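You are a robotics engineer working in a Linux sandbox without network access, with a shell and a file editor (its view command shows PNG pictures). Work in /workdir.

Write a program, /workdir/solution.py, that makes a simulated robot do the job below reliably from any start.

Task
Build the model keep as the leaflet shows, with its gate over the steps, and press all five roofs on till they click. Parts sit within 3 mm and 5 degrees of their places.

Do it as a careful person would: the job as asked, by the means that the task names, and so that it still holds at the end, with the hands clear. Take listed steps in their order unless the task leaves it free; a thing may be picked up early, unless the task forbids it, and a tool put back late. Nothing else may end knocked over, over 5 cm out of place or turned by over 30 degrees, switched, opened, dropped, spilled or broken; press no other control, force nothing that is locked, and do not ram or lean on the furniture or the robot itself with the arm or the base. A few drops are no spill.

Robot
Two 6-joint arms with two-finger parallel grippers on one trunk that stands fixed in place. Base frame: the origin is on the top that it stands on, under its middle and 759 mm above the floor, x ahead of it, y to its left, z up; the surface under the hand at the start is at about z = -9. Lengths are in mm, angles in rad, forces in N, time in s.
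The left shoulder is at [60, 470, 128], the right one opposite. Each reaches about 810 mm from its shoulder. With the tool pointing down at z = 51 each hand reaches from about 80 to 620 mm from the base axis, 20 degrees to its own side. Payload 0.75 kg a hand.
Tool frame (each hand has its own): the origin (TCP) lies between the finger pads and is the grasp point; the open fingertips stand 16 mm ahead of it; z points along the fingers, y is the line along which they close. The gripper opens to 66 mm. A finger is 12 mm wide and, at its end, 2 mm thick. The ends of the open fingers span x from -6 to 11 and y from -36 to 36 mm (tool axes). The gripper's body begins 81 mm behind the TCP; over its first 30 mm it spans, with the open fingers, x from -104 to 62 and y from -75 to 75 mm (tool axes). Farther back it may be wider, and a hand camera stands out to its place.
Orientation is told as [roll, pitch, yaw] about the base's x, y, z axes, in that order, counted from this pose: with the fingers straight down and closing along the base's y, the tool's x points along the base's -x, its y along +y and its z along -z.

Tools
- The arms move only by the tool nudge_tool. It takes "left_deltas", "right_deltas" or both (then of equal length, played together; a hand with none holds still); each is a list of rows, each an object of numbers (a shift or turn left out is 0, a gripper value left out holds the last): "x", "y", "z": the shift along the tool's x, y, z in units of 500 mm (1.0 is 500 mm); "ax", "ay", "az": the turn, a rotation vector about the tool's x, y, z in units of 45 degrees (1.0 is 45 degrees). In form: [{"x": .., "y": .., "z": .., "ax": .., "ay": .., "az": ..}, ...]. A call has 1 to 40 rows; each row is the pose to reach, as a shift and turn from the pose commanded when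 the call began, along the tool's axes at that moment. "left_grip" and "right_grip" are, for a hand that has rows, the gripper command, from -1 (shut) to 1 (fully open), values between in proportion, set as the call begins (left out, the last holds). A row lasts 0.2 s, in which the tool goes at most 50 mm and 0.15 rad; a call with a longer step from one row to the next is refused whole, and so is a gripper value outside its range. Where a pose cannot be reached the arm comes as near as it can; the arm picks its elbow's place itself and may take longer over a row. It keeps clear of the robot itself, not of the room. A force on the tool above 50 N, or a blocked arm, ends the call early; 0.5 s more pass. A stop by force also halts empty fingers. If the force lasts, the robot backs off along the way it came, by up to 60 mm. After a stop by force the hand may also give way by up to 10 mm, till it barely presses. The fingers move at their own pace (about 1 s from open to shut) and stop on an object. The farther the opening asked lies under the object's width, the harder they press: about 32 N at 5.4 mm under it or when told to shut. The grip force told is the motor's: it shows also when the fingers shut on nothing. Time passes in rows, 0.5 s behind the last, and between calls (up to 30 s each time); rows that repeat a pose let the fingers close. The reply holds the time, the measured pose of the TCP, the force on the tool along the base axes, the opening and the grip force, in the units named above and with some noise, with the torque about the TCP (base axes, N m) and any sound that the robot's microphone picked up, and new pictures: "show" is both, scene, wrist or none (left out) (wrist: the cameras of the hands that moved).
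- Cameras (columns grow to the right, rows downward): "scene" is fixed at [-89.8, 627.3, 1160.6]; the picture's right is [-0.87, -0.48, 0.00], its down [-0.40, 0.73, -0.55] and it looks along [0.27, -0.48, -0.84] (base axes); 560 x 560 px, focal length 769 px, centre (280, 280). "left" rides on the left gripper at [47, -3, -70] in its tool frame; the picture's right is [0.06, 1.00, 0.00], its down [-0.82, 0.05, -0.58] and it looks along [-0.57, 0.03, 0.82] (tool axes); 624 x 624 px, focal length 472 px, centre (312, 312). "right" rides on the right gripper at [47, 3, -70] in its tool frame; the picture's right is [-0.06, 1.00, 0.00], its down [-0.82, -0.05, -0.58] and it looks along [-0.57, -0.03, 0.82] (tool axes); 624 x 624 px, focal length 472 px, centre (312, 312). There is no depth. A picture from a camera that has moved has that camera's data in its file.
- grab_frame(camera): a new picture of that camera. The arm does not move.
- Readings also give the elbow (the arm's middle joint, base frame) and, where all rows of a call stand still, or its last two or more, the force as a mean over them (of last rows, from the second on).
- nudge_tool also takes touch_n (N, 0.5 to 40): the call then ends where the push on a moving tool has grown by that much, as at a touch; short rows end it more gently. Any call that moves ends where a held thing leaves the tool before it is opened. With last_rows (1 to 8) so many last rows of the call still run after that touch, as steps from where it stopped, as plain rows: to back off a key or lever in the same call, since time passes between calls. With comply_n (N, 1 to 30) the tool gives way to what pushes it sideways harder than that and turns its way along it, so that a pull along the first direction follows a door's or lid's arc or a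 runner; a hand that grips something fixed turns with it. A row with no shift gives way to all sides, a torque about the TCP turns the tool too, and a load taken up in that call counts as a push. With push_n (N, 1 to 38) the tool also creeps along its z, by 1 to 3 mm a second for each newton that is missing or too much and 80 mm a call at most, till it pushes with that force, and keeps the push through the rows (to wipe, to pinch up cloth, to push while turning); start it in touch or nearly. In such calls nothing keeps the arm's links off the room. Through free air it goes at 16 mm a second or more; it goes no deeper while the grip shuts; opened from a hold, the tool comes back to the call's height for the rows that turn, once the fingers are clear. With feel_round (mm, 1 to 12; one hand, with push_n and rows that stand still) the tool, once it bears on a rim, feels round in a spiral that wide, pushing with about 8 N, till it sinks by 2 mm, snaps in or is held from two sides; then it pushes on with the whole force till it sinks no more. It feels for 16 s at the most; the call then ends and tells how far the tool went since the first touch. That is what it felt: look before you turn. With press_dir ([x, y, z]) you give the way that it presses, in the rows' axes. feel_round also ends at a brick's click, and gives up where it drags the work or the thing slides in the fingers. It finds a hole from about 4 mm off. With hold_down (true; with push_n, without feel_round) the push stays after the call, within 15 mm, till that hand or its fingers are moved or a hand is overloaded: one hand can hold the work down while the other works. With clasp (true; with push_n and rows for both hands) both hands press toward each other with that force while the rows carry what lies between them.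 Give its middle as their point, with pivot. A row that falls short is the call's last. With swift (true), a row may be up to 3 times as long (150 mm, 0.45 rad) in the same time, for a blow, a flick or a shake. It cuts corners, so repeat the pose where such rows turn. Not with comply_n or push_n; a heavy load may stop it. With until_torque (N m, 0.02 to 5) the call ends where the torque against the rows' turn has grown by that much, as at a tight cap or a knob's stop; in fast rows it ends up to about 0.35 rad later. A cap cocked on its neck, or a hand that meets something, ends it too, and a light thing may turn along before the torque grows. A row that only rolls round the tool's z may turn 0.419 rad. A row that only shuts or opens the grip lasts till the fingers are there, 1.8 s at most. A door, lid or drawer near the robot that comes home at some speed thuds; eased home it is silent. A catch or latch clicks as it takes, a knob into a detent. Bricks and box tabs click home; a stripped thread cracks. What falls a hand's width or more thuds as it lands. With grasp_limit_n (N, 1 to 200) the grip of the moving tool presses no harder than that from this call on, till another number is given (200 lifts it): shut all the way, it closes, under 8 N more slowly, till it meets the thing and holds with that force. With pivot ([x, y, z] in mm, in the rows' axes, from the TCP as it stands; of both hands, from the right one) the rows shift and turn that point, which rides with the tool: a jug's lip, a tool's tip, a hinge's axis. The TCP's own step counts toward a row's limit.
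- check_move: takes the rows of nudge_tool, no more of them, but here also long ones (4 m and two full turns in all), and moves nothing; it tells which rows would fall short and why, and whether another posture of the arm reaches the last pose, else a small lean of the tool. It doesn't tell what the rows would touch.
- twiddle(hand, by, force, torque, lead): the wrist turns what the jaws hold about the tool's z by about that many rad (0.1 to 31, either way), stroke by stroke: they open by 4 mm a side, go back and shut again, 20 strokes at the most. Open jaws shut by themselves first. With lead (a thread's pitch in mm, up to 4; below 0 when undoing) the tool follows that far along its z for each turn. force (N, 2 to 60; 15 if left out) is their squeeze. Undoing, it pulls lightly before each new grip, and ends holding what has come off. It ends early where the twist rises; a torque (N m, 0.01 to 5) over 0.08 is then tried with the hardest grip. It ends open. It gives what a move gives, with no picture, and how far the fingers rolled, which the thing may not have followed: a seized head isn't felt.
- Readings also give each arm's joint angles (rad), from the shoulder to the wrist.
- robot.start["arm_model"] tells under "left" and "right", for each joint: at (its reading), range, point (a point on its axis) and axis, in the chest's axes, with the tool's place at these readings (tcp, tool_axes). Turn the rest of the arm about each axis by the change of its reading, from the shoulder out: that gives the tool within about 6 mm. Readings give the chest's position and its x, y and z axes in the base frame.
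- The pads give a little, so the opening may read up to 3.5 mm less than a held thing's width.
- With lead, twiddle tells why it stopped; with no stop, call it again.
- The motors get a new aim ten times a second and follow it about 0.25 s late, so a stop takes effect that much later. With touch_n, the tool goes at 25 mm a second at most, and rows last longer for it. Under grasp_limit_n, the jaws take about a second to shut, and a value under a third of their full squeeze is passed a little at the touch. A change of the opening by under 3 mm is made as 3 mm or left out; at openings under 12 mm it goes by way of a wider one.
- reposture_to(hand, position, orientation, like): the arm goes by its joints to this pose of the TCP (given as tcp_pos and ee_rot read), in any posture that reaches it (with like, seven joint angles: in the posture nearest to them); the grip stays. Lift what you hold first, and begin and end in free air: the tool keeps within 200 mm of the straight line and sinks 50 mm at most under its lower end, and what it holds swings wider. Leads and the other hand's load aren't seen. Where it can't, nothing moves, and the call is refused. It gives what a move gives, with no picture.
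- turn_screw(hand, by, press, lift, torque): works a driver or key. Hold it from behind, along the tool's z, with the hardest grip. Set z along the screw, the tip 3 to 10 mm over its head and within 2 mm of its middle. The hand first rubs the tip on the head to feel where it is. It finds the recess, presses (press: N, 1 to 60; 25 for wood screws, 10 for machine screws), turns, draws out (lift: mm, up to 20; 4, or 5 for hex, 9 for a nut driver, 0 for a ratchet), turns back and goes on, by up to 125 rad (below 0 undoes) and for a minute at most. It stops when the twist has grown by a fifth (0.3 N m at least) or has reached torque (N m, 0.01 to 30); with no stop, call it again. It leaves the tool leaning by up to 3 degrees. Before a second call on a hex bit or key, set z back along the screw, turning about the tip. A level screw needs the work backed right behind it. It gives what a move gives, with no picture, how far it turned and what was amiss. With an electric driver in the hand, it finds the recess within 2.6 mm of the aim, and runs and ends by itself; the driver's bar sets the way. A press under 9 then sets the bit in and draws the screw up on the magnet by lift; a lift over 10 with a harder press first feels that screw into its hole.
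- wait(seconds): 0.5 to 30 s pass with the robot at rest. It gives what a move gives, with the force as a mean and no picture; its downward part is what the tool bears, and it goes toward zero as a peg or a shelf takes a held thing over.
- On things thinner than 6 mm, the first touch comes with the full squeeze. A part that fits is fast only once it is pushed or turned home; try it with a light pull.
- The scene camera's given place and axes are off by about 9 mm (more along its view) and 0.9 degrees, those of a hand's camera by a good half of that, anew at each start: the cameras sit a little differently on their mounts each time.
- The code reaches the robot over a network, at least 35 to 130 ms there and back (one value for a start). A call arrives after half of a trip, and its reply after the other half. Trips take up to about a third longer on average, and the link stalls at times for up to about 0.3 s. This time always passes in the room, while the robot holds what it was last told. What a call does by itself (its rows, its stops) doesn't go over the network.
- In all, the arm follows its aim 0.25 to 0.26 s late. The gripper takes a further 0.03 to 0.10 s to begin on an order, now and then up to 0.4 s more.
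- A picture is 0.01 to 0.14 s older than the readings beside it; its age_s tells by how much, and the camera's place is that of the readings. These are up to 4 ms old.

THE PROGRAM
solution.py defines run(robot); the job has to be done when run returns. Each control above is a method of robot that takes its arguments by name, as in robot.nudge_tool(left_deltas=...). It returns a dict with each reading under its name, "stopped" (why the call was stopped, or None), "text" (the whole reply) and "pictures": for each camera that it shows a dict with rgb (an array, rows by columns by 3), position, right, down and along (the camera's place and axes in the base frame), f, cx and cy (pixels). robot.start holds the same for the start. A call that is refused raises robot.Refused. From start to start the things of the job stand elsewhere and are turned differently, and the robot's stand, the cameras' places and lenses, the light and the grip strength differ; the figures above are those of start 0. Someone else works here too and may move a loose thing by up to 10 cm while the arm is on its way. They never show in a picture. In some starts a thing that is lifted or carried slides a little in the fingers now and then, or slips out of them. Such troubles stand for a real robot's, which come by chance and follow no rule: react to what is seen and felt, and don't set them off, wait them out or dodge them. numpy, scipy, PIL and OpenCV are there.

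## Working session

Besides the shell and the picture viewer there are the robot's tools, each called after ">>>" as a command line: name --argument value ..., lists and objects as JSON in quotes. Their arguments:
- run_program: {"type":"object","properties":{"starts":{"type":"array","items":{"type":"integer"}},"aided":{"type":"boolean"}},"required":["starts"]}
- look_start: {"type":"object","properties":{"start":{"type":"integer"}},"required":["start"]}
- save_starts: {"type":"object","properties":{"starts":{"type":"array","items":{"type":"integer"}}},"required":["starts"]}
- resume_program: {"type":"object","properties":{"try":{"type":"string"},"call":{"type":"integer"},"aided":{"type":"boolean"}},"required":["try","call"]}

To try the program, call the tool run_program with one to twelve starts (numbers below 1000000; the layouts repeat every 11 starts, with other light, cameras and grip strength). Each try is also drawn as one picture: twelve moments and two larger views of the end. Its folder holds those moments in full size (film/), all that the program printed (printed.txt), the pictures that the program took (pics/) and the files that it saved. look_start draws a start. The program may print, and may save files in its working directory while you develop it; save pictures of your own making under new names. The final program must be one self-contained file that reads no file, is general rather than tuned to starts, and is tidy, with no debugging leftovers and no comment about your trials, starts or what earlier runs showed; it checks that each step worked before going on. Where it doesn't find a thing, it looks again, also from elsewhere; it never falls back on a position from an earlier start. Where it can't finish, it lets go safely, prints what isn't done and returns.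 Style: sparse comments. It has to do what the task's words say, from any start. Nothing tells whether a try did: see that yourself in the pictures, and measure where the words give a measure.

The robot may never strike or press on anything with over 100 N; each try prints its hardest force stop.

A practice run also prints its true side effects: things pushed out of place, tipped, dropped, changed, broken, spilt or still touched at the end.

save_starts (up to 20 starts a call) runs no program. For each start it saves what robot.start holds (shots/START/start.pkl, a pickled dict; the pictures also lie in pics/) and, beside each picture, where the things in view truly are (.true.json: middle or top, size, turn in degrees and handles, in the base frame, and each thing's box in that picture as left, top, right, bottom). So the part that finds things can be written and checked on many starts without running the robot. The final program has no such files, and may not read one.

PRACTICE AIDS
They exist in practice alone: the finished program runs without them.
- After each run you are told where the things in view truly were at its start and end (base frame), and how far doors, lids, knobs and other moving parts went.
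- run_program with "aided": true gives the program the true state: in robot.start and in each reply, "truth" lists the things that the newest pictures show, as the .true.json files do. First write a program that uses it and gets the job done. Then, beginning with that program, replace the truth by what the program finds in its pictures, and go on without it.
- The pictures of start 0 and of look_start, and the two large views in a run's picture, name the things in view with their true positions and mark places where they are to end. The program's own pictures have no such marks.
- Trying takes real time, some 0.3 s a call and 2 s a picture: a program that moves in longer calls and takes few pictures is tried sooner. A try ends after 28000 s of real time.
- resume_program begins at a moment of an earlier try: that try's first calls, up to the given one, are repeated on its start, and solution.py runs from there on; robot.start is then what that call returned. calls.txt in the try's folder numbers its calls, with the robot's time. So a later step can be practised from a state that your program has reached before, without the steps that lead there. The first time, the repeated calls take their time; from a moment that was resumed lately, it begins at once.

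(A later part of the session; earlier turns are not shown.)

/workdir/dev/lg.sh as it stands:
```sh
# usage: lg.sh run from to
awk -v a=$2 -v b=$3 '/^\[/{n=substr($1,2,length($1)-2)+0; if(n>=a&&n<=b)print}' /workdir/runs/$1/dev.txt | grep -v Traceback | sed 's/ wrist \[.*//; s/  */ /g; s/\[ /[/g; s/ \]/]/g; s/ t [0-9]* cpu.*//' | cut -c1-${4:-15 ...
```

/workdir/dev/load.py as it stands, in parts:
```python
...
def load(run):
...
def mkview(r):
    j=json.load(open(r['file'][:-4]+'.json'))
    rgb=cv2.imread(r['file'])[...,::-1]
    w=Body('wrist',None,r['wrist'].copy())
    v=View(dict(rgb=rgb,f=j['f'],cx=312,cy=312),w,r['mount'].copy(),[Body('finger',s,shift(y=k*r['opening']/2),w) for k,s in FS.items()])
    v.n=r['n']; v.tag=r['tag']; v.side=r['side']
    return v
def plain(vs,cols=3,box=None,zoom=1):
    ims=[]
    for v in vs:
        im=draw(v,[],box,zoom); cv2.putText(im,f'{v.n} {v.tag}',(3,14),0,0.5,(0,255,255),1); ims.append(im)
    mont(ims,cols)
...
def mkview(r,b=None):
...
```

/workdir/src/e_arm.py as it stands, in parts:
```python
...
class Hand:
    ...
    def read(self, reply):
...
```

>>> run_program --starts '[4,5,6,8,9,10,11,12,13,14,15,16]'

```text
start 4: the program ran to its end; ended at 188 s after 88 calls; force stops 0; side effects: keep tower1 is still touched; keep base is still touched; picture: runs/011_start4/film.png
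truly, at the start (base frame, mm): keep base middle [262.0, -30.0, 9.0], turned -80.0 degrees; corner tower middle [436.0, 362.0, 59.0], turned -88.0 degrees; corner tower middle [438.0, 295.0, 59.0], turned -88.0 degrees; corner tower middle [441.0, 228.0, 59.0], turned -88.0 degrees; corner tower middle [443.0, 160.0, 59.0], turned -88.0 degrees; gate wall middle [322.0, 322.0, 32.0], turned -88.0 degrees; battlement middle [271.0, 320.0, 14.0], turned -88.0 degrees; window wall middle [327.0, 191.0, 32.0], turned -88.0 degrees; battlement middle [276.0, 189.0, 14.0], turned -88.0 degrees; window wall middle [373.0, 324.0, 32.0], turned -88.0 degrees; battlement middle [222.0, 318.0, 14.0], turned -88.0 degrees; window wall middle [378.0, 193.0, 32.0], turned -88.0 degrees; battlement middle [227.0, 188.0, 14.0], turned -88.0 degrees; plank deck middle [409.0, -261.0, 13.0], turned -88.0 degrees; beacon tower middle [460.0, -395.0, 42.0], turned -88.0 degrees; model flag middle [316.0, -416.0, 37.0], turned -88.0 degrees
truly, at the end (base frame, mm): keep base middle [135.0, -72.0, 9.0], turned -111.0 degrees; corner tower middle [472.0, 278.0, 59.0], turned -101.0 degrees; corner tower middle [207.0, -137.0, 114.0], turned -102.0 degrees; corner tower middle [201.0, -145.0, 38.0], turned -44.0 degrees; corner tower middle [424.0, -94.0, 16.0], turned -7.0 degrees; gate wall middle [352.0, 266.0, 32.0], turned -101.0 degrees; battlement middle [302.0, 276.0, 14.0], turned -101.0 degrees; window wall middle [327.0, 138.0, 32.0], turned -101.0 degrees; battlement middle [277.0, 147.0, 14.0], turned -101.0 degrees; battlement middle [254.0, 285.0, 14.0], turned -101.0 degrees; battlement middle [229.0, 157.0, 14.0], turned -101.0 degrees; plank deck middle [399.0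, -269.0, 13.0], turned -84.0 degrees; beacon tower middle [459.0, -400.0, 42.0], turned -84.0 degrees; model flag middle [316.0, -429.0, 37.0], turned -84.0 degrees; small roof middle [233.0, -231.0, 22.0], turned -84.0 degrees; small roof middle [240.0, -300.0, 22.0], turned -84.0 degrees
back right tower the keep is not to be seen
 Trouble('there is no free way for the hand')
<run_path>.Trouble: there is no free way for the hand

built 0

start 5: the program ran to its end; ended at 827 s after 549 calls; force stops 0; side effects: none; picture: runs/011_start5/film.png
truly, at the start (base frame, mm): keep base middle [240.0, -32.0, 3.0], turned -100.0 degrees; corner tower middle [435.0, 337.0, 52.0], turned -92.0 degrees; corner tower middle [433.0, 271.0, 52.0], turned -92.0 degrees; corner tower middle [431.0, 204.0, 52.0], turned -92.0 degrees; corner tower middle [430.0, 138.0, 52.0], turned -92.0 degrees; gate wall middle [320.0, 305.0, 26.0], turned -92.0 degrees; battlement middle [270.0, 306.0, 8.0], turned -92.0 degrees; window wall middle [317.0, 176.0, 26.0], turned -92.0 degrees; battlement middle [266.0, 177.0, 8.0], turned -92.0 degrees; window wall middle [370.0, 303.0, 26.0], turned -92.0 degrees; battlement middle [221.0, 307.0, 8.0], turned -92.0 degrees; window wall middle [367.0, 175.0, 26.0], turned -92.0 degrees; battlement middle [218.0, 179.0, 8.0], turned -92.0 degrees; plank deck middle [368.0, -283.0, 7.0], turned -91.0 degrees; beacon tower middle [410.0, -418.0, 36.0], turned -91.0 degrees; model flag middle [267.0, -429.0, 31.0], turned -91.0 degrees
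truly, at the end (base frame, mm): keep base middle [240.0, -32.0, 3.0], turned -100.0 degrees; corner tower middle [300.0, -106.0, 55.0], turned -100.0 degrees; corner tower middle [198.0, 38.0, 55.0], turned 170.0 degrees; corner tower middle [321.0, 18.0, 55.0], turned -99.0 degrees; corner tower middle [176.0, -85.0, 55.0], turned -100.0 degrees; gate wall middle [187.0, -24.0, 43.0], turned -100.0 degrees; battlement middle [187.0, -24.0, 90.0], turned -100.0 degrees; window wall middle [239.0, -96.0, 43.0], turned 170.0 degrees; battlement middle [311.0, -45.0, 90.0], turned -100.0 degrees; window wall middle [259.0, 28.0, 43.0], turned -9.0 degrees; battlement middle [260.0, 28.0, 90.0], turned -10.0 degrees; battlement middle [239.0, -95.0, 90.0], turned 170.0 degrees; plank deck middle [248.0, -34.0, 83.0], turned -100.0 degrees; beacon tower middle [248.0, -34.0, 120.0], turned -10.0 degrees; model flag middle [245.0, -49.0, 202.0], turned -100.0 degrees; small roof middle [321.0, 18.0, 122.0], turned -86.0 degrees
front right roof stopped in row 9 (right hand): the held thing left the tool; the commanded pose is now the measured one
built 20

start 6: the program ran to its end; ended at 911 s after 592 calls; force stops 0; side effects: none; picture: runs/011_start6/film.png
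truly, at the start (base frame, mm): keep base middle [317.0, -16.0, 1.0], turned -83.0 degrees; corner tower middle [406.0, 349.0, 50.0], turned -87.0 degrees; corner tower middle [410.0, 284.0, 50.0], turned -87.0 degrees; corner tower middle [414.0, 218.0, 50.0], turned -87.0 degrees; corner tower middle [417.0, 152.0, 50.0], turned -87.0 degrees; gate wall middle [296.0, 308.0, 24.0], turned -87.0 degrees; battlement middle [246.0, 306.0, 6.0], turned -87.0 degrees; window wall middle [303.0, 181.0, 24.0], turned -87.0 degrees; battlement middle [253.0, 178.0, 6.0], turned -87.0 degrees; window wall middle [346.0, 311.0, 24.0], turned -87.0 degrees; battlement middle [198.0, 303.0, 6.0], turned -87.0 degrees; window wall middle [353.0, 184.0, 24.0], turned -87.0 degrees; battlement middle [205.0, 176.0, 6.0], turned -87.0 degrees; plank deck middle [392.0, -227.0, 5.0], turned -87.0 degrees; beacon tower middle [445.0, -357.0, 34.0], turned -87.0 degrees; model flag middle [304.0, -379.0, 29.0], turned -87.0 degrees
truly, at the end (base frame, mm): keep base middle [317.0, -16.0, 1.0], turned -83.0 degrees; corner tower middle [395.0, -68.0, 53.0], turned -83.0 degrees; corner tower middle [257.0, 39.0, 53.0], turned -173.0 degrees; corner tower middle [380.0, 54.0, 53.0], turned -83.0 degrees; corner tower middle [272.0, -84.0, 53.0], turned -82.0 degrees; gate wall middle [265.0, -23.0, 41.0], turned -83.0 degrees; battlement middle [388.0, -7.0, 87.0], turned -83.0 degrees; window wall middle [334.0, -76.0, 41.0], turned -173.0 degrees; battlement middle [334.0, -76.0, 87.0], turned -173.0 degrees; window wall middle [319.0, 47.0, 41.0], turned 7.0 degrees; battlement middle [264.0, -23.0, 87.0], turned -83.0 degrees; battlement middle [318.0, 47.0, 87.0], turned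 7.0 degrees; plank deck middle [325.0, -14.0, 80.0], turned -83.0 degrees; beacon tower middle [326.0, -14.0, 117.0], turned 7.0 degrees; model flag middle [328.0, -29.0, 198.0], turned -82.0 degrees; small roof middle [380.0, 54.0, 119.0], turned -35.0 degrees
left battlement the battlement is not where it was
built 20

start 8: the program ran to its end; ended at 859 s after 585 calls; force stops 0; side effects: keep flag is still touched; picture: runs/011_start8/film.png
truly, at the start (base frame, mm): keep base middle [308.0, -17.0, 2.0], turned -74.0 degrees; corner tower middle [422.0, 345.0, 48.0], turned -88.0 degrees; corner tower middle [424.0, 283.0, 48.0], turned -88.0 degrees; corner tower middle [425.0, 220.0, 48.0], turned -88.0 degrees; corner tower middle [427.0, 157.0, 48.0], turned -88.0 degrees; gate wall middle [315.0, 309.0, 24.0], turned -88.0 degrees; battlement middle [268.0, 307.0, 7.0], turned -88.0 degrees; window wall middle [319.0, 187.0, 24.0], turned -88.0 degrees; battlement middle [272.0, 186.0, 7.0], turned -88.0 degrees; window wall middle [363.0, 310.0, 24.0], turned -88.0 degrees; battlement middle [222.0, 306.0, 7.0], turned -88.0 degrees; window wall middle [366.0, 189.0, 24.0], turned -88.0 degrees; battlement middle [226.0, 185.0, 7.0], turned -88.0 degrees; plank deck middle [353.0, -241.0, 6.0], turned -84.0 degrees; beacon tower middle [409.0, -362.0, 33.0], turned -84.0 degrees; model flag middle [277.0, -390.0, 28.0], turned -84.0 degrees
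truly, at the end (base frame, mm): keep base middle [308.0, -17.0, 2.0], turned -74.0 degrees; corner tower middle [243.0, 26.0, 51.0], turned -164.0 degrees; corner tower middle [356.0, 58.0, 51.0], turned -74.0 degrees; corner tower middle [275.0, -87.0, 51.0], turned -74.0 degrees; corner tower middle [388.0, -55.0, 51.0], turned -74.0 degrees; gate wall middle [260.0, -31.0, 40.0], turned -74.0 degrees; battlement middle [259.0, -30.0, 84.0], turned -74.0 degrees; window wall middle [332.0, -71.0, 40.0], turned -164.0 degrees; battlement middle [372.0, 2.0, 84.0], turned -74.0 degrees; window wall middle [300.0, 43.0, 40.0], turned 16.0 degrees; battlement middle [300.0, 43.0, 84.0], turned 16.0 degrees; battlement middle [332.0, -71.0, 84.0], turned -164.0 degrees; plank deck middle [316.0, -13.0, 77.0], turned -74.0 degrees; beacon tower middle [316.0, -14.0, 112.0], turned 16.0 degrees; model flag middle [320.0, -29.0, 220.0], turned -74.0 degrees; small roof middle [243.0, 26.0, 114.0], turned -54.0 degrees
flag the flag does not go in
ut
    raise Trouble(f'the {part.name} does not go in')
<run_path>.Trouble: the flag does not go in

built 19

start 9: the program ran to its end; ended at 838 s after 559 calls; force stops 0; side effects: none; picture: runs/011_start9/film.png
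truly, at the start (base frame, mm): keep base middle [326.0, -7.0, 2.0], turned -81.0 degrees; corner tower middle [396.0, 374.0, 48.0], turned -86.0 degrees; corner tower middle [401.0, 313.0, 48.0], turned -86.0 degrees; corner tower middle [406.0, 252.0, 48.0], turned -86.0 degrees; corner tower middle [410.0, 190.0, 48.0], turned -86.0 degrees; gate wall middle [293.0, 334.0, 24.0], turned -86.0 degrees; battlement middle [247.0, 330.0, 7.0], turned -86.0 degrees; window wall middle [303.0, 215.0, 24.0], turned -86.0 degrees; battlement middle [256.0, 211.0, 7.0], turned -86.0 degrees; window wall middle [340.0, 337.0, 24.0], turned -86.0 degrees; battlement middle [202.0, 327.0, 7.0], turned -86.0 degrees; window wall middle [349.0, 218.0, 24.0], turned -86.0 degrees; battlement middle [211.0, 208.0, 7.0], turned -86.0 degrees; plank deck middle [420.0, -251.0, 6.0], turned -85.0 degrees; beacon tower middle [471.0, -371.0, 33.0], turned -85.0 degrees; model flag middle [340.0, -396.0, 28.0], turned -85.0 degrees
truly, at the end (base frame, mm): keep base middle [326.0, -7.0, 2.0], turned -81.0 degrees; corner tower middle [268.0, 43.0, 51.0], turned -171.0 degrees; corner tower middle [382.0, 61.0, 51.0], turned -81.0 degrees; corner tower middle [286.0, -72.0, 51.0], turned -81.0 degrees; corner tower middle [400.0, -54.0, 51.0], turned -81.0 degrees; gate wall middle [276.0, -15.0, 40.0], turned -81.0 degrees; battlement middle [324.0, 52.0, 83.0], turned 9.0 degrees; window wall middle [342.0, -63.0, 40.0], turned -171.0 degrees; battlement middle [276.0, -14.0, 83.0], turned -81.0 degrees; window wall middle [324.0, 52.0, 40.0], turned 9.0 degrees; battlement middle [391.0, 4.0, 83.0], turned -81.0 degrees; battlement middle [342.0, -63.0, 83.0], turned -171.0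 degrees; plank deck middle [333.0, -5.0, 76.0], turned -81.0 degrees; beacon tower middle [333.0, -5.0, 111.0], turned 9.0 degrees; model flag middle [336.0, -19.0, 186.0], turned -80.0 degrees; small roof middle [268.0, 43.0, 113.0], turned -46.0 degrees
right battlement the battlement is not where it was
front battlement the battlement is not where it was
built 20

start 10: the program ran to its end; ended at 821 s after 540 calls; force stops 0; side effects: none; picture: runs/011_start10/film.png
truly, at the start (base frame, mm): keep base middle [277.0, -27.0, 3.0], turned -88.0 degrees; corner tower middle [440.0, 341.0, 53.0], turned -91.0 degrees; corner tower middle [438.0, 274.0, 53.0], turned -91.0 degrees; corner tower middle [437.0, 207.0, 53.0], turned -91.0 degrees; corner tower middle [436.0, 139.0, 53.0], turned -91.0 degrees; gate wall middle [324.0, 308.0, 27.0], turned -91.0 degrees; battlement middle [273.0, 308.0, 9.0], turned -91.0 degrees; window wall middle [321.0, 177.0, 27.0], turned -91.0 degrees; battlement middle [270.0, 178.0, 9.0], turned -91.0 degrees; window wall middle [375.0, 307.0, 27.0], turned -91.0 degrees; battlement middle [224.0, 309.0, 9.0], turned -91.0 degrees; window wall middle [372.0, 176.0, 27.0], turned -91.0 degrees; battlement middle [222.0, 179.0, 9.0], turned -91.0 degrees; plank deck middle [378.0, -280.0, 8.0], turned -91.0 degrees; beacon tower middle [421.0, -416.0, 37.0], turned -91.0 degrees; model flag middle [276.0, -428.0, 32.0], turned -91.0 degrees
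truly, at the end (base frame, mm): keep base middle [277.0, -27.0, 3.0], turned -88.0 degrees; corner tower middle [352.0, -87.0, 56.0], turned -88.0 degrees; corner tower middle [221.0, 34.0, 56.0], turned -178.0 degrees; corner tower middle [347.0, 39.0, 56.0], turned -86.0 degrees; corner tower middle [226.0, -93.0, 56.0], turned -88.0 degrees; gate wall middle [223.0, -30.0, 44.0], turned -88.0 degrees; battlement middle [224.0, -29.0, 91.0], turned -88.0 degrees; window wall middle [290.0, -90.0, 44.0], turned -177.0 degrees; battlement middle [350.0, -24.0, 91.0], turned -88.0 degrees; window wall middle [283.0, 36.0, 44.0], turned 3.0 degrees; battlement middle [283.0, 36.0, 91.0], turned 2.0 degrees; battlement middle [289.0, -90.0, 91.0], turned -178.0 degrees; plank deck middle [286.0, -26.0, 84.0], turned -88.0 degrees; beacon tower middle [286.0, -27.0, 122.0], turned 2.0 degrees; model flag middle [286.0, -42.0, 204.0], turned -88.0 degrees; small roof middle [347.0, 39.0, 124.0], turned -119.0 degrees
built 20

start 11: the program ran to its end; ended at 906 s after 597 calls; force stops 0; side effects: none; picture: runs/011_start11/film.png
truly, at the start (base frame, mm): keep base middle [278.0, -55.0, 1.0], turned -98.0 degrees; corner tower middle [467.0, 325.0, 47.0], turned -93.0 degrees; corner tower middle [464.0, 262.0, 47.0], turned -93.0 degrees; corner tower middle [461.0, 200.0, 47.0], turned -93.0 degrees; corner tower middle [458.0, 138.0, 47.0], turned -93.0 degrees; gate wall middle [359.0, 297.0, 23.0], turned -93.0 degrees; battlement middle [311.0, 299.0, 6.0], turned -93.0 degrees; window wall middle [353.0, 176.0, 23.0], turned -93.0 degrees; battlement middle [305.0, 178.0, 6.0], turned -93.0 degrees; window wall middle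 [406.0, 295.0, 23.0], turned -93.0 degrees; battlement middle [266.0, 301.0, 6.0], turned -93.0 degrees; window wall middle [400.0, 174.0, 23.0], turned -93.0 degrees; battlement middle [260.0, 181.0, 6.0], turned -93.0 degrees; plank deck middle [369.0, -282.0, 5.0], turned -95.0 degrees; beacon tower middle [399.0, -411.0, 32.0], turned -95.0 degrees; model flag middle [264.0, -412.0, 27.0], turned -95.0 degrees
truly, at the end (base frame, mm): keep base middle [278.0, -55.0, 1.0], turned -99.0 degrees; corner tower middle [336.0, -123.0, 50.0], turned -99.0 degrees; corner tower middle [237.0, 10.0, 50.0], turned 171.0 degrees; corner tower middle [354.0, -8.0, 50.0], turned -99.0 degrees; corner tower middle [220.0, -106.0, 50.0], turned -99.0 degrees; gate wall middle [229.0, -48.0, 39.0], turned -98.0 degrees; battlement middle [345.0, -66.0, 82.0], turned -99.0 degrees; window wall middle [278.0, -114.0, 39.0], turned 171.0 degrees; battlement middle [229.0, -48.0, 82.0], turned -99.0 degrees; window wall middle [296.0, 1.0, 39.0], turned -8.0 degrees; battlement middle [296.0, 1.0, 82.0], turned -8.0 degrees; battlement middle [277.0, -115.0, 82.0], turned 171.0 degrees; plank deck middle [286.0, -57.0, 76.0], turned -99.0 degrees; beacon tower middle [286.0, -56.0, 111.0], turned -9.0 degrees; model flag middle [284.0, -70.0, 187.0], turned -98.0 degrees; small roof middle [354.0, -8.0, 113.0], turned -89.0 degrees
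back battlement the battlement is not where it was
front battlement the battlement is not where it was
built 20

start 12: the program ran to its end; ended at 913 s after 571 calls; force stops 0; side effects: none; picture: runs/011_start12/film.png
truly, at the start (base frame, mm): keep base middle [259.0, -54.0, 4.0], turned -88.0 degrees; corner tower middle [473.0, 330.0, 54.0], turned -93.0 degrees; corner tower middle [470.0, 262.0, 54.0], turned -93.0 degrees; corner tower middle [466.0, 194.0, 54.0], turned -93.0 degrees; corner tower middle [462.0, 126.0, 54.0], turned -93.0 degrees; gate wall middle [355.0, 300.0, 27.0], turned -93.0 degrees; battlement middle [304.0, 303.0, 9.0], turned -93.0 degrees; window wall middle [348.0, 169.0, 27.0], turned -93.0 degrees; battlement middle [296.0, 172.0, 9.0], turned -93.0 degrees; window wall middle [406.0, 297.0, 27.0], turned -93.0 degrees; battlement middle [254.0, 306.0, 9.0], turned -93.0 degrees; window wall middle [399.0, 166.0, 27.0], turned -93.0 degrees; battlement middle [247.0, 174.0, 9.0], turned -93.0 degrees; plank deck middle [388.0, -289.0, 8.0], turned -93.0 degrees; beacon tower middle [427.0, -428.0, 38.0], turned -93.0 degrees; model flag middle [280.0, -435.0, 32.0], turned -93.0 degrees
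truly, at the end (base frame, mm): keep base middle [259.0, -54.0, 4.0], turned -88.0 degrees; corner tower middle [334.0, -115.0, 57.0], turned -89.0 degrees; corner tower middle [202.0, 8.0, 57.0], turned -178.0 degrees; corner tower middle [330.0, 12.0, 57.0], turned -89.0 degrees; corner tower middle [207.0, -119.0, 57.0], turned -88.0 degrees; gate wall middle [204.0, -56.0, 45.0], turned -88.0 degrees; battlement middle [204.0, -55.0, 92.0], turned -88.0 degrees; window wall middle [271.0, -117.0, 45.0], turned -178.0 degrees; battlement middle [332.0, -52.0, 92.0], turned -88.0 degrees; window wall middle [265.0, 10.0, 45.0], turned 2.0 degrees; battlement middle [265.0, 10.0, 92.0], turned 2.0 degrees; battlement middle [270.0, -117.0, 92.0], turned -178.0 degrees; plank deck middle [268.0, -53.0, 85.0], turned -88.0 degrees; beacon tower middle [268.0, -53.0, 123.0], turned 2.0 degrees; model flag middle [268.0, -69.0, 207.0], turned -88.0 degrees; small roof middle [330.0, 12.0, 125.0], turned -76.0 degrees
right battlement the battlement does not sit right
back left roof the small roof does not sit right
built 20

start 13: the program ran to its end; ended at 616 s after 336 calls; force stops 0; side effects: none; picture: runs/011_start13/film.png
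truly, at the start (base frame, mm): keep base middle [303.0, -37.0, 2.0], turned -91.0 degrees; corner tower middle [477.0, 324.0, 53.0], turned -103.0 degrees; corner tower middle [445.0, 189.0, 53.0], turned -103.0 degrees; corner tower middle [429.0, 121.0, 53.0], turned -103.0 degrees; gate wall middle [353.0, 316.0, 26.0], turned -103.0 degrees; battlement middle [302.0, 328.0, 7.0], turned -103.0 degrees; window wall middle [322.0, 185.0, 26.0], turned -103.0 degrees; battlement middle [271.0, 197.0, 7.0], turned -103.0 degrees; window wall middle [404.0, 303.0, 26.0], turned -103.0 degrees; battlement middle [253.0, 340.0, 7.0], turned -103.0 degrees; window wall middle [373.0, 172.0, 26.0], turned -103.0 degrees; battlement middle [222.0, 209.0, 7.0], turned -103.0 degrees; plank deck middle [380.0, -262.0, 6.0], turned -84.0 degrees; beacon tower middle [442.0, -396.0, 36.0], turned -84.0 degrees; model flag middle [295.0, -427.0, 31.0], turned -84.0 degrees; small roof middle [209.0, -223.0, 15.0], turned -84.0 degrees
truly, at the end (base frame, mm): keep base middle [303.0, -37.0, 2.0], turned -91.0 degrees; corner tower middle [376.0, -104.0, 56.0], turned -90.0 degrees; corner tower middle [249.0, 30.0, 56.0], turned 178.0 degrees; corner tower middle [379.0, 27.0, 56.0], turned -92.0 degrees; corner tower middle [245.0, -101.0, 56.0], turned -92.0 degrees; gate wall middle [352.0, 316.0, 26.0], turned -103.0 degrees; battlement middle [301.0, 328.0, 7.0], turned -103.0 degrees; window wall middle [310.0, -102.0, 44.0], turned 178.0 degrees; battlement middle [270.0, 197.0, 7.0], turned -103.0 degrees; window wall middle [377.0, -38.0, 44.0], turned -92.0 degrees; battlement middle [252.0, 340.0, 7.0], turned -103.0 degrees; window wall middle [400.0,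 174.0, 12.0], turned -104.0 degrees; battlement middle [221.0, 209.0, 7.0], turned -103.0 degrees; plank deck middle [380.0, -262.0, 6.0], turned -84.0 degrees; beacon tower middle [442.0, -396.0, 36.0], turned -84.0 degrees; model flag middle [295.0, -427.0, 31.0], turned -84.0 degrees
back wall stopped in row 5 (left hand): the held thing left the tool; the commanded pose is now the measured one
left wall no window wall can be brought there
left wall no window wall can be brought there
left wall no window wall can be brought there
left wall no window wall can be brought there
ble(f'no {kind.name} can be brought there')
<run_path>.Trouble: no window wall can be brought there

built 6

start 14: the program ran to its end; ended at 132 s after 58 calls; force stops 0; side effects: none; picture: runs/011_start14/film.png
truly, at the start (base frame, mm): keep base middle [302.0, -9.0, 6.0], turned -60.0 degrees; corner tower middle [389.0, 394.0, 52.0], turned -81.0 degrees; corner tower middle [399.0, 333.0, 52.0], turned -81.0 degrees; corner tower middle [409.0, 272.0, 52.0], turned -81.0 degrees; corner tower middle [419.0, 211.0, 52.0], turned -81.0 degrees; gate wall middle [290.0, 345.0, 28.0], turned -81.0 degrees; battlement middle [244.0, 337.0, 11.0], turned -81.0 degrees; window wall middle [309.0, 226.0, 28.0], turned -81.0 degrees; battlement middle [263.0, 219.0, 11.0], turned -81.0 degrees; window wall middle [336.0, 352.0, 28.0], turned -81.0 degrees; battlement middle [200.0, 330.0, 11.0], turned -81.0 degrees; window wall middle [355.0, 234.0, 28.0], turned -81.0 degrees; battlement middle [219.0, 212.0, 11.0], turned -81.0 degrees; plank deck middle [395.0, -224.0, 10.0], turned -77.0 degrees; beacon tower middle [463.0, -336.0, 37.0], turned -77.0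 degrees; model flag middle [337.0, -378.0, 32.0], turned -77.0 degrees
truly, at the end (base frame, mm): keep base middle [302.0, -9.0, 6.0], turned -60.0 degrees; corner tower middle [389.0, 394.0, 52.0], turned -81.0 degrees; corner tower middle [399.0, 333.0, 52.0], turned -81.0 degrees; corner tower middle [409.0, 272.0, 52.0], turned -81.0 degrees; corner tower middle [419.0, 211.0, 52.0], turned -81.0 degrees; gate wall middle [290.0, 345.0, 28.0], turned -81.0 degrees; battlement middle [244.0, 337.0, 11.0], turned -81.0 degrees; window wall middle [309.0, 226.0, 28.0], turned -81.0 degrees; battlement middle [263.0, 219.0, 11.0], turned -81.0 degrees; window wall middle [336.0, 352.0, 28.0], turned -81.0 degrees; battlement middle [200.0, 330.0, 11.0], turned -81.0 degrees; window wall middle [355.0, 234.0, 28.0], turned -81.0 degrees; battlement middle [219.0, 212.0, 11.0], turned -81.0 degrees; plank deck middle [395.0, -224.0, 10.0], turned -77.0 degrees; beacon tower middle [463.0, -336.0, 37.0], turned -77.0 degrees; model flag middle [337.0, -378.0, 32.0], turned -77.0 degrees
back right tower no corner tower can be brought there
back right tower no corner tower can be brought there
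back right tower no corner tower can be brought there
back right tower no corner tower can be brought there
le(f'no {kind.name} can be brought there')
<run_path>.Trouble: no corner tower can be brought there

built 0

start 15: the program ran to its end; ended at 860 s after 564 calls; force stops 0; side effects: none; picture: runs/011_start15/film.png
truly, at the start (base frame, mm): keep base middle [262.0, -30.0, 9.0], turned -80.0 degrees; corner tower middle [436.0, 362.0, 59.0], turned -88.0 degrees; corner tower middle [438.0, 295.0, 59.0], turned -88.0 degrees; corner tower middle [441.0, 228.0, 59.0], turned -88.0 degrees; corner tower middle [443.0, 160.0, 59.0], turned -88.0 degrees; gate wall middle [322.0, 322.0, 32.0], turned -88.0 degrees; battlement middle [271.0, 320.0, 14.0], turned -88.0 degrees; window wall middle [327.0, 191.0, 32.0], turned -88.0 degrees; battlement middle [276.0, 189.0, 14.0], turned -88.0 degrees; window wall middle [373.0, 324.0, 32.0], turned -88.0 degrees; battlement middle [222.0, 318.0, 14.0], turned -88.0 degrees; window wall middle [378.0, 193.0, 32.0], turned -88.0 degrees; battlement middle [227.0, 188.0, 14.0], turned -88.0 degrees; plank deck middle [409.0, -261.0, 13.0], turned -88.0 degrees; beacon tower middle [460.0, -395.0, 42.0], turned -88.0 degrees; model flag middle [315.0, -416.0, 37.0], turned -88.0 degrees
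truly, at the end (base frame, mm): keep base middle [262.0, -30.0, 9.0], turned -80.0 degrees; corner tower middle [198.0, 23.0, 62.0], turned -170.0 degrees; corner tower middle [323.0, 45.0, 62.0], turned -80.0 degrees; corner tower middle [220.0, -101.0, 62.0], turned -80.0 degrees; corner tower middle [345.0, -80.0, 62.0], turned -81.0 degrees; gate wall middle [209.0, -39.0, 50.0], turned -80.0 degrees; battlement middle [209.0, -39.0, 97.0], turned -81.0 degrees; window wall middle [282.0, -90.0, 50.0], turned -170.0 degrees; battlement middle [334.0, -18.0, 97.0], turned -81.0 degrees; battlement middle [261.0, 34.0, 97.0], turned 10.0 degrees; battlement middle [283.0, -91.0, 97.0], turned -170.0 degrees; plank deck middle [271.0, -29.0, 89.0], turned -80.0 degrees; beacon tower middle [271.0, -30.0, 127.0], turned 10.0 degrees; model flag middle [274.0, -45.0, 210.0], turned -80.0 degrees; small roof middle [323.0, 45.0, 129.0], turned -93.0 degrees; small roof middle [220.0, -102.0, 131.0], turned -50.0 degrees
front battlement the fingers missed the battlement
front battlement the battlement is not where it was
built 20

start 16: the program ran to its end; ended at 819 s after 543 calls; force stops 0; side effects: none; picture: runs/011_start16/film.png
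truly, at the start (base frame, mm): keep base middle [240.0, -32.0, 3.0], turned -100.0 degrees; corner tower middle [435.0, 337.0, 52.0], turned -92.0 degrees; corner tower middle [433.0, 271.0, 52.0], turned -92.0 degrees; corner tower middle [431.0, 204.0, 52.0], turned -92.0 degrees; corner tower middle [430.0, 138.0, 52.0], turned -92.0 degrees; gate wall middle [320.0, 305.0, 26.0], turned -92.0 degrees; battlement middle [270.0, 306.0, 8.0], turned -92.0 degrees; window wall middle [317.0, 176.0, 26.0], turned -92.0 degrees; battlement middle [266.0, 177.0, 8.0], turned -92.0 degrees; window wall middle [370.0, 303.0, 26.0], turned -92.0 degrees; battlement middle [221.0, 307.0, 8.0], turned -92.0 degrees; window wall middle [367.0, 175.0, 26.0], turned -92.0 degrees; battlement middle [218.0, 179.0, 8.0], turned -92.0 degrees; plank deck middle [368.0, -283.0, 7.0], turned -91.0 degrees; beacon tower middle [410.0, -418.0, 36.0], turned -91.0 degrees; small roof middle [211.0, -224.0, 16.0], turned -91.0 degrees
truly, at the end (base frame, mm): keep base middle [240.0, -32.0, 3.0], turned -100.0 degrees; corner tower middle [300.0, -106.0, 55.0], turned -100.0 degrees; corner tower middle [198.0, 38.0, 55.0], turned 170.0 degrees; corner tower middle [321.0, 17.0, 55.0], turned -100.0 degrees; corner tower middle [177.0, -85.0, 55.0], turned -100.0 degrees; gate wall middle [187.0, -23.0, 43.0], turned -100.0 degrees; battlement middle [188.0, -23.0, 90.0], turned -100.0 degrees; window wall middle [237.0, -95.0, 43.0], turned 170.0 degrees; battlement middle [311.0, -45.0, 90.0], turned -100.0 degrees; window wall middle [259.0, 27.0, 43.0], turned -10.0 degrees; battlement middle [260.0, 27.0, 90.0], turned -10.0 degrees; battlement middle [239.0, -95.0, 90.0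], turned 170.0 degrees; plank deck middle [248.0, -34.0, 83.0], turned -100.0 degrees; beacon tower middle [248.0, -33.0, 120.0], turned -10.0 degrees; model flag middle [245.0, -49.0, 202.0], turned -100.0 degrees; small roof middle [321.0, 17.0, 122.0], turned -87.0 degrees
built 20
```

```bash
cd /workdir; grep -h "\] cal\|END" runs/011_*/dev.txt | cut -c1-150; sh dev/lg.sh 011_start4 52 90 | grep -v "cand\|missing" | head -30
```

```text
[40] cal 18 [5.  3.6 2.7 3.7 4.4 3.6 3.3 4.7 3.5 2.5 2.3 3.9 4.8 3.7 3.2 2.  2.7 2.6] [281.4 -25.4  15.5] 2.4 1.0708
[540] END built 20 t 1133 cpu 86
[40] cal 18 [1.9 1.5 2.9 1.4 3.7 2.1 3.5 4.5 3.3 2.5 1.  2.2 2.7 6.4 1.9 3.8 2.1 2.7] [283.5 -54.8  11. ] -8.7 0.9950
[597] END built 20 t 1319 cpu 122
[40] cal 17 [2.  2.6 3.4 2.7 1.8 2.1 4.2 4.3 4.9 2.  3.3 6.7 8.5 2.6 4.6 2.8 7.1] [269.  -55.9  11.5] 1.7 1.0891
[571] END built 20 t 1328 cpu 140
[40] cal 18 [1.4 1.  1.5 2.8 3.6 1.9 1.8 5.1 2.9 3.4 3.8 3.3 5.1 4.3 3.  3.9 4.4 4.3] [314.4 -35.7  13.3] -1.2 1.1124
[336] END built 6 t 720 cpu 74
[40] cal 18 [0.8 2.4 2.2 3.9 3.1 1.6 3.6 2.5 3.9 1.7 3.4 1.7 2.3 1.2 3.2 3.2 1.2 2.7] [307.6  -5.6  13.6] 29.4 0.9877
[58] END built 0 t 234 cpu 41
[40] cal 18 [2.1 2.3 0.9 1.4 1.4 1.7 2.8 2.1 2.4 6.  2.  1.4 1.6 1.5 2.1 1.4 0.8 0.8] [268.8 -27.9  20.3] 10.1 1.0771
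[564] END built 20 t 1222 cpu 83
[40] cal 18 [1.2 3.  1.9 1.9 1.8 0.9 1.9 2.4 1.6 1.1 2.5 1.6 1.6 2.1 2.5 1.  2.1 1.1] [253.8 -34.6  13.2] -9.7 1.0618
[543] END built 20 t 1186 cpu 88
[40] cal 18 [3.2 2.1 3.2 2.1 1.7 2.5 1.8 3.2 2.4 1.4 1.3 2.4 1.5 2.9 1.  3.  1.4 2.3] [268.1 -27.9  18.1] 10.1 1.0775
[88] END built 0 t 309 cpu 36
[40] cal 18 [2.  1.4 1.7 2.3 2.1 1.1 2.2 1.  1.6 0.8 2.6 1.3 3.1 1.6 1.6 1.4 1.6 1.1] [253.7 -34.5  15.4] -9.7 1.0589
[549] END built 20 t 1122 cpu 80
[40] cal 18 [2.5 2.9 3.  2.7 6.7 2.2 1.2 3.4 2.  2.5 1.5 1.4 2.  2.9 1.4 1.5 2.3 2.9] [323.7 -11.7  13.5] 8.4 1.0493
[592] END built 20 t 1241 cpu 92
[40] cal 18 [1.3 2.  2.  2.4 1.5 2.3 2.7 2.5 1.6 2.1 3.6 4.  1.5 3.8 3.  2.3 1.7 2.1] [313.1 -17.2  11.7] 15.4 1.0025
[585] END built 19 t 1250 cpu 81
[40] cal 18 [ 4.5  3.6  4.2  4.5  6.6  2.4  2.9  3.3  3.6 53.5  2.6  1.8  4.3  5.7  1.4  4.3  3.1  2.6] [335.4  -6.5  11.9] 9.3 0.9850
[559] END built 20 t 1216 cpu 85
[52] == back right tower left corner tower [433. 296.6 15.] cost 0.87 lean 20 pinch [0. 0. 49.6] q [-1.1 0.8 0.9 -0.1 1.1 0.3] room 0.39
[55] fit take corner tower 227 match 0.92 like 0.92 corner tower [-0.1 0.1 0.1 -0.4 0.9 0.6]
[60] took w 36.2 of 36.7 [0. 0. 0. 0. 0. 0.2] 33.3
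[63] fit look_at_keep base 556 match 0.25 like 0.22 base [0. 0. -0. -0.3 2.6 0.]
[63] fit look_at_keep base 548 match 0.27 like 0.21 base [0. 0. -1.7 0.7 5.6 0.]
[63] fit look_at_keep base 438 match 0.95 like 0.95 base [0. 0. -1.2 0.7 1.7 -0.]
[63] fit measure_held corner tower 576 match 0.89 like 0.89 pinch [-0.2 2.3 -0.2 1.6 0. 3.7]
[63] SLID corner tower [2.3 -0.1 0.3 0.1 2.2 -4.]
[63] fit aim_at corner tower 1013 match 0.91 like 0.88 pinch [0. 0. 0. 0.2 -0. -0.2]
[64] settle aim [-3.1 -1.6 12.9] at [20.2 6.6 26.7] F [3.5 2. 1.4] w 36.2
[65] settle aim [-3.3 -1.1 12.] at [20. 6.5 24.9] F [-0.1 8. 0.2] w 36.2
[66] settle aim [-3.5 -0.7 12.] at [17.8 6.7 19.4] F [1.4 4.3 -1.5] w 36.2
[67] settle aim [-3.3 -0.9 16.7] at [10.9 5.8 16.2] F [0.2 5.4 -3.8] w 36.2
[68] lower aim [-2.9 0. 2.5] at [9.8 2.3 14.6] F [2.7 -1.7 2.4] w 36.2
[69] lower aim [-2.6 0.3 -3.4] at [9.6 2.3 14.7] F [0.2 4.9 4.8] w 36.2
[70] lower aim [-5.5 0.2 -3.9] at [9.9 2.1 15.] F [3. 1.7 5.8] w 36.2
[71] lower aim [-3.9 1.6 -2.9] at [9.7 2. 14.8] F [4.7 -4.1 9.7] w 36.2
[72] lower aim [-3.2 -3.3 1.2] at [9.8 1.2 14.8] F [-1.3 9. 2.9] w 36.2
[72] lower -> 14.834012674104088
[75] fit look_at_keep base 362 match 0.28 like 0.21 base [0. 0. -0.1 0.7 1.1 -0.]
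[75] fit look_at_keep base 368 match 0.29 like 0.22 base [0. 0. -1.5 0.2 1.2 -0.]
[75] fit look_at_keep base 227 match 0.82 like 0.82 base [0. 0. -0. 0.9 -0.5 -0.1]
[75] fit look_at_keep base 225 match 0.54 like 0.54 base [0. 0. 0.2 1. 2.4 -0.]
[75] fit look_at_keep base 475 match 0.36 like 0.25 base [0. 0. -0.5 0.3 -0.6 0.]
[75] fit measure_held corner tower 584 match 0.70 like 0.70 pinch [-0.1 0.2 -0.1 -1. 0.2 0.9]
[75] fit measure_held corner tower 584 match 0.70 like 0.70 pinch [-0.1 0.2 -0.1 -1. 0.2 0.9]
[75] fit measure_held corner tower 584 match 0.70 like 0.70 pinch [-0.1 0.2 -0.1 -3.6 0.3 -6.6]
[75] fit measure_held corner tower 588 match 0.50 like 0.50 pinch [-0.2 0.3 -0.4 -2.1 0.5 -3.7]
[75] fit measure_held corner tower 599 match 0.42 like 0.42 pinch [-0.4 0.1 -0.4 -0.8 0.6 -0.4]
[75] fit measure_held corner tower 576 match 0.41 like 0.41 pinch [-0.1 0.2 -0.4 -0.1 0.7 1.1]
```

View /workdir/runs/011_start4/film.png

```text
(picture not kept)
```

```bash
cd /workdir && for s in 4 14 6 9 11 15; do echo start $s; grep "^\[46\]\|^\[52\]" runs/011_start$s/dev.txt | grep -v "\[\]$" | sed 's/found.*//; s/\.0//g' | cut -c1-220; done | head -60; cat > /tmp/a.py <<'E'
exec(open('/workdir/dev/load.py').read())
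A=load('/workdir/runs/011_start4'); plain([mkview(r) for r in A if r['n'] in (42,44,46,55,62,63)],3,zoom=.7)
E
python3 /tmp/a.py
```

```text
start 4
[46]   cand corner tower [(0.67, [433, 297, 15]), (0.67, [430, 363, 15])]
[46]   cand window wall [(0.72, [367, 325, 1]), (0.76, [322, 192, 1]), (0.69, [373, 195, 1]), (0.69, [367, 326, 1])]
[46]   cand gate wall [(0.76, [316, 322, 1])]
[46]   cand battlement [(0.78, [265, 320, 1]), (0.74, [216, 318, 1]), (0.76, [271, 189, 0]), (0.63, [222, 187, 0])]
[46] missing {'corner tower': 2, 'plank deck': 1, 'beacon tower': 1, 'big roof': 1, 'small roof': 4, 'flag': 1} 
[52]   cand plank deck [(0.93, [407, -260, 0])]
[52]   cand beacon tower [(0.89, [458, -393, 13])]
[52]   cand big roof [(0.96, [377, -397, 1])]
[52]   cand small roof [(0.94, [250, -351, 1]), (0.92, [246, -282, 0]), (0.91, [253, -421, 1]), (0.89, [243, -212, 1])]
[52]   cand flag [(0.94, [314, -400, 2])]
[52] missing {'corner tower': 2} 
[52] == back right tower left corner tower [433.  296.6  15. ] cost 0.87 lean 20 pinch [ 0.   0.  49.6] q [-1.1  0.8  0.9 -0.1  1.1  0.3] room 0.39 t 195 cpu 32
start 14
[46]   cand corner tower [(0.62, [399, 333, 10]), (0.7, [390, 394, 10])]
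[46]   cand window wall [(0.64, [336, 352, -3]), (0.61, [354, 233, -4]), (0.69, [308, 226, -4]), (0.61, [354, 233, -4])]
[46]   cand gate wall [(0.79, [290, 345, -3])]
[46]   cand battlement [(0.61, [261, 219, -4]), (0.74, [243, 337, -3]), (0.62, [219, 213, -2])]
[46] missing {'corner tower': 2, 'battlement': 1, 'plank deck': 1, 'beacon tower': 1, 'big roof': 1, 'small roof': 4, 'flag': 1} 
[52]   cand plank deck [(0.83, [393, -226, -2])]
[52]   cand beacon tower [(0.73, [461, -338, 9])]
[52]   cand big roof [(0.85, [388, -354, -2])]
[52]   cand small roof [(0.8, [266, -333, -3]), (0.79, [252, -270, -3]), (0.83, [279, -395, -2]), (0.76, [238, -208, -3])]
[52]   cand flag [(0.8, [332, -367, -1])]
[52] missing {'corner tower': 2, 'battlement': 1} 
[52] TROUBLE fill no corner tower can be brought there
start 6
[46]   cand corner tower [(0.78, [402, 289, 12]), (0.76, [407, 223, 12]), (0.82, [397, 353, 12]), (0.77, [412, 157, 12])]
[46]   cand window wall [(0.78, [338, 314, -2]), (0.79, [347, 187, -2]), (0.78, [347, 187, -2]), (0.86, [297, 184, -2])]
[46]   cand gate wall [(0.8, [288, 311, -2])]
[46]   cand battlement [(0.72, [248, 180, -3]), (0.78, [238, 307, -2])]
[46] missing {'battlement': 2, 'plank deck': 1, 'beacon tower': 1, 'big roof': 1, 'small roof': 4, 'flag': 1} 
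[52]   cand plank deck [(0.84, [392, -223, -2])]
[52]   cand beacon tower [(0.78, [447, -351, 9])]
[52]   cand big roof [(0.91, [368, -357, -2])]
[52]   cand small roof [(0.84, [242, -316, -3]), (0.76, [247, -383, -3]), (0.8, [231, -181, -3]), (0.77, [236, -249, -3])]
[52]   cand flag [(0.86, [307, -362, -1])]
[52] missing {'battlement': 2} 
[52] == back right tower left corner tower [397.4 353.2  12.2] cost 1.14 lean 25 pinch [ 0.   0.  48.3] q [-1.   0.8  0.9 -0.2  1.   0.5] room 0.39 t 205 cpu 32
start 9
[46]   cand corner tower [(0.79, [409, 253, 9]), (0.81, [404, 314, 9]), (0.79, [400, 375, 9]), (0.79, [414, 191, 8])]
[46]   cand window wall [(0.83, [344, 338, -4]), (0.83, [353, 219, -4]), (0.88, [307, 215, -4]), (0.6, [352, 226, -4])]
[46]   cand gate wall [(0.74, [297, 335, -4])]
[46]   cand battlement [(0.71, [260, 211, -5]), (0.71, [250, 331, -4])]
[46] missing {'battlement': 2, 'plank deck': 1, 'beacon tower': 1, 'big roof': 1, 'small roof': 4, 'flag': 1} 
[52]   cand plank deck [(0.87, [423, -252, -6])]
[52]   cand beacon tower [(0.81, [475, -373, 5])]
[52]   cand big roof [(0.91, [400, -379, -6])]
[52]   cand small roof [(0.87, [282, -341, -5]), (0.84, [271, -214, -5]), (0.93, [276, -277, -5]), (0.75, [287, -404, -5])]
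[52]   cand flag [(0.93, [342, -384, -5])]
[52] missing {'battlement': 2} 
[52] == back right tower left corner tower [414.1 191.1   8.5] cost 14 lean 20 pinch [ 0.   0.  45.3] q [-0.9  0.8  0.8 -0.2  1.2  0.5] room 0.34 t 207 cpu 31
start 11
[46]   cand corner tower [(0.75, [459, 202, 7]), (0.79, [462, 264, 7]), (0.65, [456, 139, 7]), (0.78, [465, 326, 7])]
[46]   cand window wall [(0.9, [351, 177, -6]), (0.86, [398, 175, -6]), (0.9, [404, 296, -6])]
[46]   cand gate wall [(0.86, [357, 298, -6])]
[46]   cand battlement [(0.85, [303, 180, -7]), (0.82, [309, 301, -7]), (0.84, [264, 303, -7]), (0.79, [258, 182, -7])]
[46] missing {'plank deck': 1, 'beacon tower': 1, 'big roof': 1, 'small roof': 4, 'flag': 1} 
[52]   cand plank deck [(0.9, [368, -280, -5])]
[52]   cand beacon tower [(0.82, [398, -409, 6])]
```

View /workdir/pics/a.png

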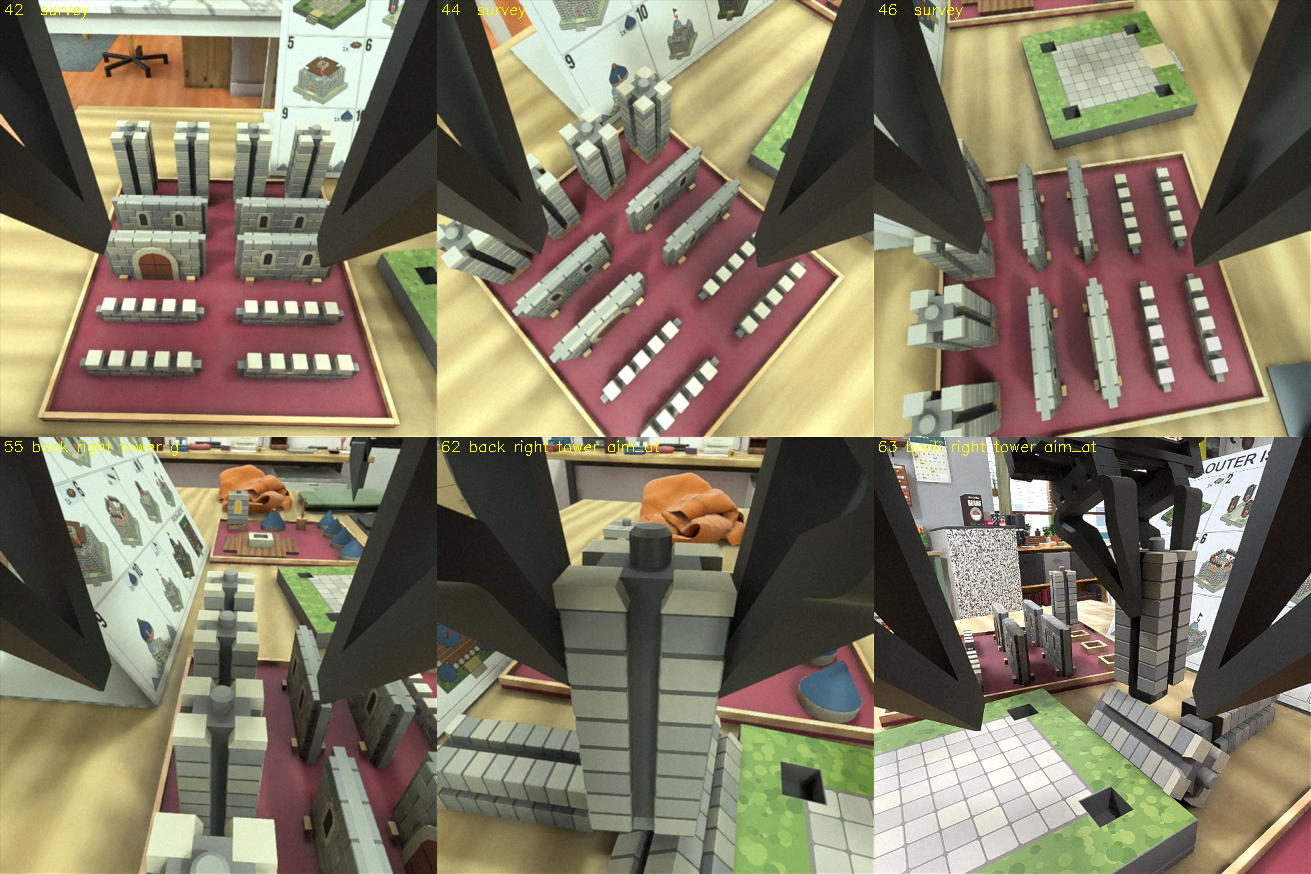

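```bash
cd /workdir && for s in 5 6 8 9 10 11 12 13 15 16; do echo start $s; grep "SLID\|STOP\|TROUBLE\|heard" runs/011_start$s/dev.txt | grep -v "snap$\|can be brought\|stopped in row" | sed 's/  */ /g; s/array//g' | cut -c1-150; done; sh dev/lg.sh 011_start8 535 585 | grep -v "look_at\|settle" | head -24
```

```text
start 5
[174] SLID window wall [-0.4 0.3 -0.2 -0.6 -0.4 -5.5]
[363] SLID battlement [ 0.5 -0.6 0.2 0.3 -0.4 -3.7]
[442] STOP time 683.8 {'right': (([ 214.2, -360.6, 49. ]), [221.6, -157.6, 146.6], 'small roof')}
[488] SLID small roof [ 0.1 1.2 0. 4.2 1.3 -0. ]
start 6
[131] SLID corner tower [-0.1 -0.3 0.2 1.7 0.1 -3.6]
[251] SLID gate wall [-3.9 1.2 -0.2 -0.5 -4.3 -2.9]
[264] SLID gate wall [ 4. -1. -0. 0.7 1.3 -0. ]
[277] SLID gate wall [17. 0.4 -0.1 -0.6 11.6 5.9]
[374] TROUBLE take the battlement is not where it was
start 8
[300] SLID battlement [-0.1 -0.3 -0.2 0.2 1.1 -3.4]
[547] SLID flag [ 7.2 -0.1 1.1 0.2 9.4 0.7]
[585] TROUBLE put the flag does not go in
start 9
[273] TROUBLE take the battlement is not where it was
[354] TROUBLE take the battlement is not where it was
start 10
[529] SLID flag [ 2.9 -0.3 -2.5 0.4 5.5 0.7]
start 11
[127] SLID corner tower [-0.1 -0.7 -0.1 3.1 -0.4 -0.1]
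[319] TROUBLE take the battlement is not where it was
[374] TROUBLE take the battlement is not where it was
[572] SLID flag [-2.5 0.5 -4.8 -1.4 -5.1 0.8]
[584] SLID flag [ 2.2 -0.3 0.3 0.3 3.4 0.1]
start 12
[293] TROUBLE put the battlement does not sit right
[444] TROUBLE put the small roof does not sit right
[508] SLID small roof [ 0. 0.3 -0. 0.3 0.8 4.3]
start 13
[195] STOP time 322.8 {'left': (([373.6, 176.9, 85.6]), [371.3, 177.6, 192.9], 'window wall')}
start 15
[358] TROUBLE take the fingers missed the battlement
[361] TROUBLE take the battlement is not where it was
start 16
[243] SLID gate wall [-0.6 -0.3 -0.2 0.4 -0.7 -7.4]
[356] SLID battlement [-1. -0.5 0.1 0.3 -0.8 -3.1]
[535] fit put big roof 364 match 0.92 like 0.92 big roof [0.2 -0. -0. -0.4 0.1 -0.]
[535] == flag right flag [270.1 -378.4 -1.2] cost 0.96 lean 15 pinch [0. 0. 36.1] q [1. 0.5 1. 0.2 1.5 -0.9] room 0.62
[538] fit take flag 120 match 0.84 like 0.84 flag [-1.1 0.4 1.3 0.3 1.3 -0.1]
[544] took w 3.0 of 4.7 [0. -0.1 0. -0.5 0. -0.2] 32.6
[547] fit measure_held flag 125 match 0.75 like 0.75 pinch [-0. -1.7 -1. -2.3 -0.2 1.4]
[547] fit measure_held flag 118 match 0.88 like 0.88 pinch [-0.1 -7.2 -1.1 -4.8 -0.1 0.8]
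[547] SLID flag [7.2 -0.1 1.1 0.2 9.4 0.7]
[547] fit aim_at flag 2774 match 0.84 like 0.88 pinch [0.1 0. -0. -0. -0. -0.]
[550] lower aim [-1.1 -0.8 16.6] at [-0. -0.5 22.] F [3.9 5.2 7.3] w 3.0
[551] lower aim [3.6 0. 10.8] at [0.4 -0.2 21.7] F [-5.1 -6.6 1.5] w 3.0
[552] lower aim [-4.2 0.4 18.1] at [0.1 -0.4 21.8] F [4. 6.4 5.9] w 3.0
[553] lower aim [-0.5 4.1 11.] at [-0. -0.2 21.9] F [-3.1 -7. 0.9] w 3.0
[554] lower aim [1.4 -2.8 8.6] at [0.1 -0.2 22.] F [2.2 4.1 10.9] w 3.0
[554] lower -> 21.95160676687837
[557] fit measure_held flag 119 match 0.82 like 0.82 pinch [-0.2 0.6 -0. 0.3 0. -0.]
[557] fit aim_at flag 3041 match 0.83 like 0.84 pinch [-0. 0. -0. -0. 0. -0.]
[559] lower aim [-1. -1.2 17.] at [-0.3 0. 21.5] F [3.3 6.6 7.5] w 3.0
[560] lower aim [4. -0.4 10.5] at [-0. -0.1 21.2] F [-4.5 -7.7 0.5] w 3.0
[561] lower aim [-3.2 1.1 11.] at [-0. -0. 21.3] F [2. 1.7 9.] w 3.0
[562] lower aim [-0.3 3.9 10.5] at [-0.1 0.3 21.5] F [-2.9 -5.7 1.7] w 3.0
[563] lower aim [1.3 -3.5 11.1] at [-0.4 0.1 21.5] F [3.3 6.3 9.] w 3.0
[563] lower -> 21.49427566703403
[566] fit measure_held flag 120 match 0.87 like 0.87 pinch [-0.1 0.5 -0. -0.2 0. 0.]
[566] fit aim_at flag 3014 match 0.82 like 0.89 pinch [0. 0.1 -0. -0. -0. 0.]
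```

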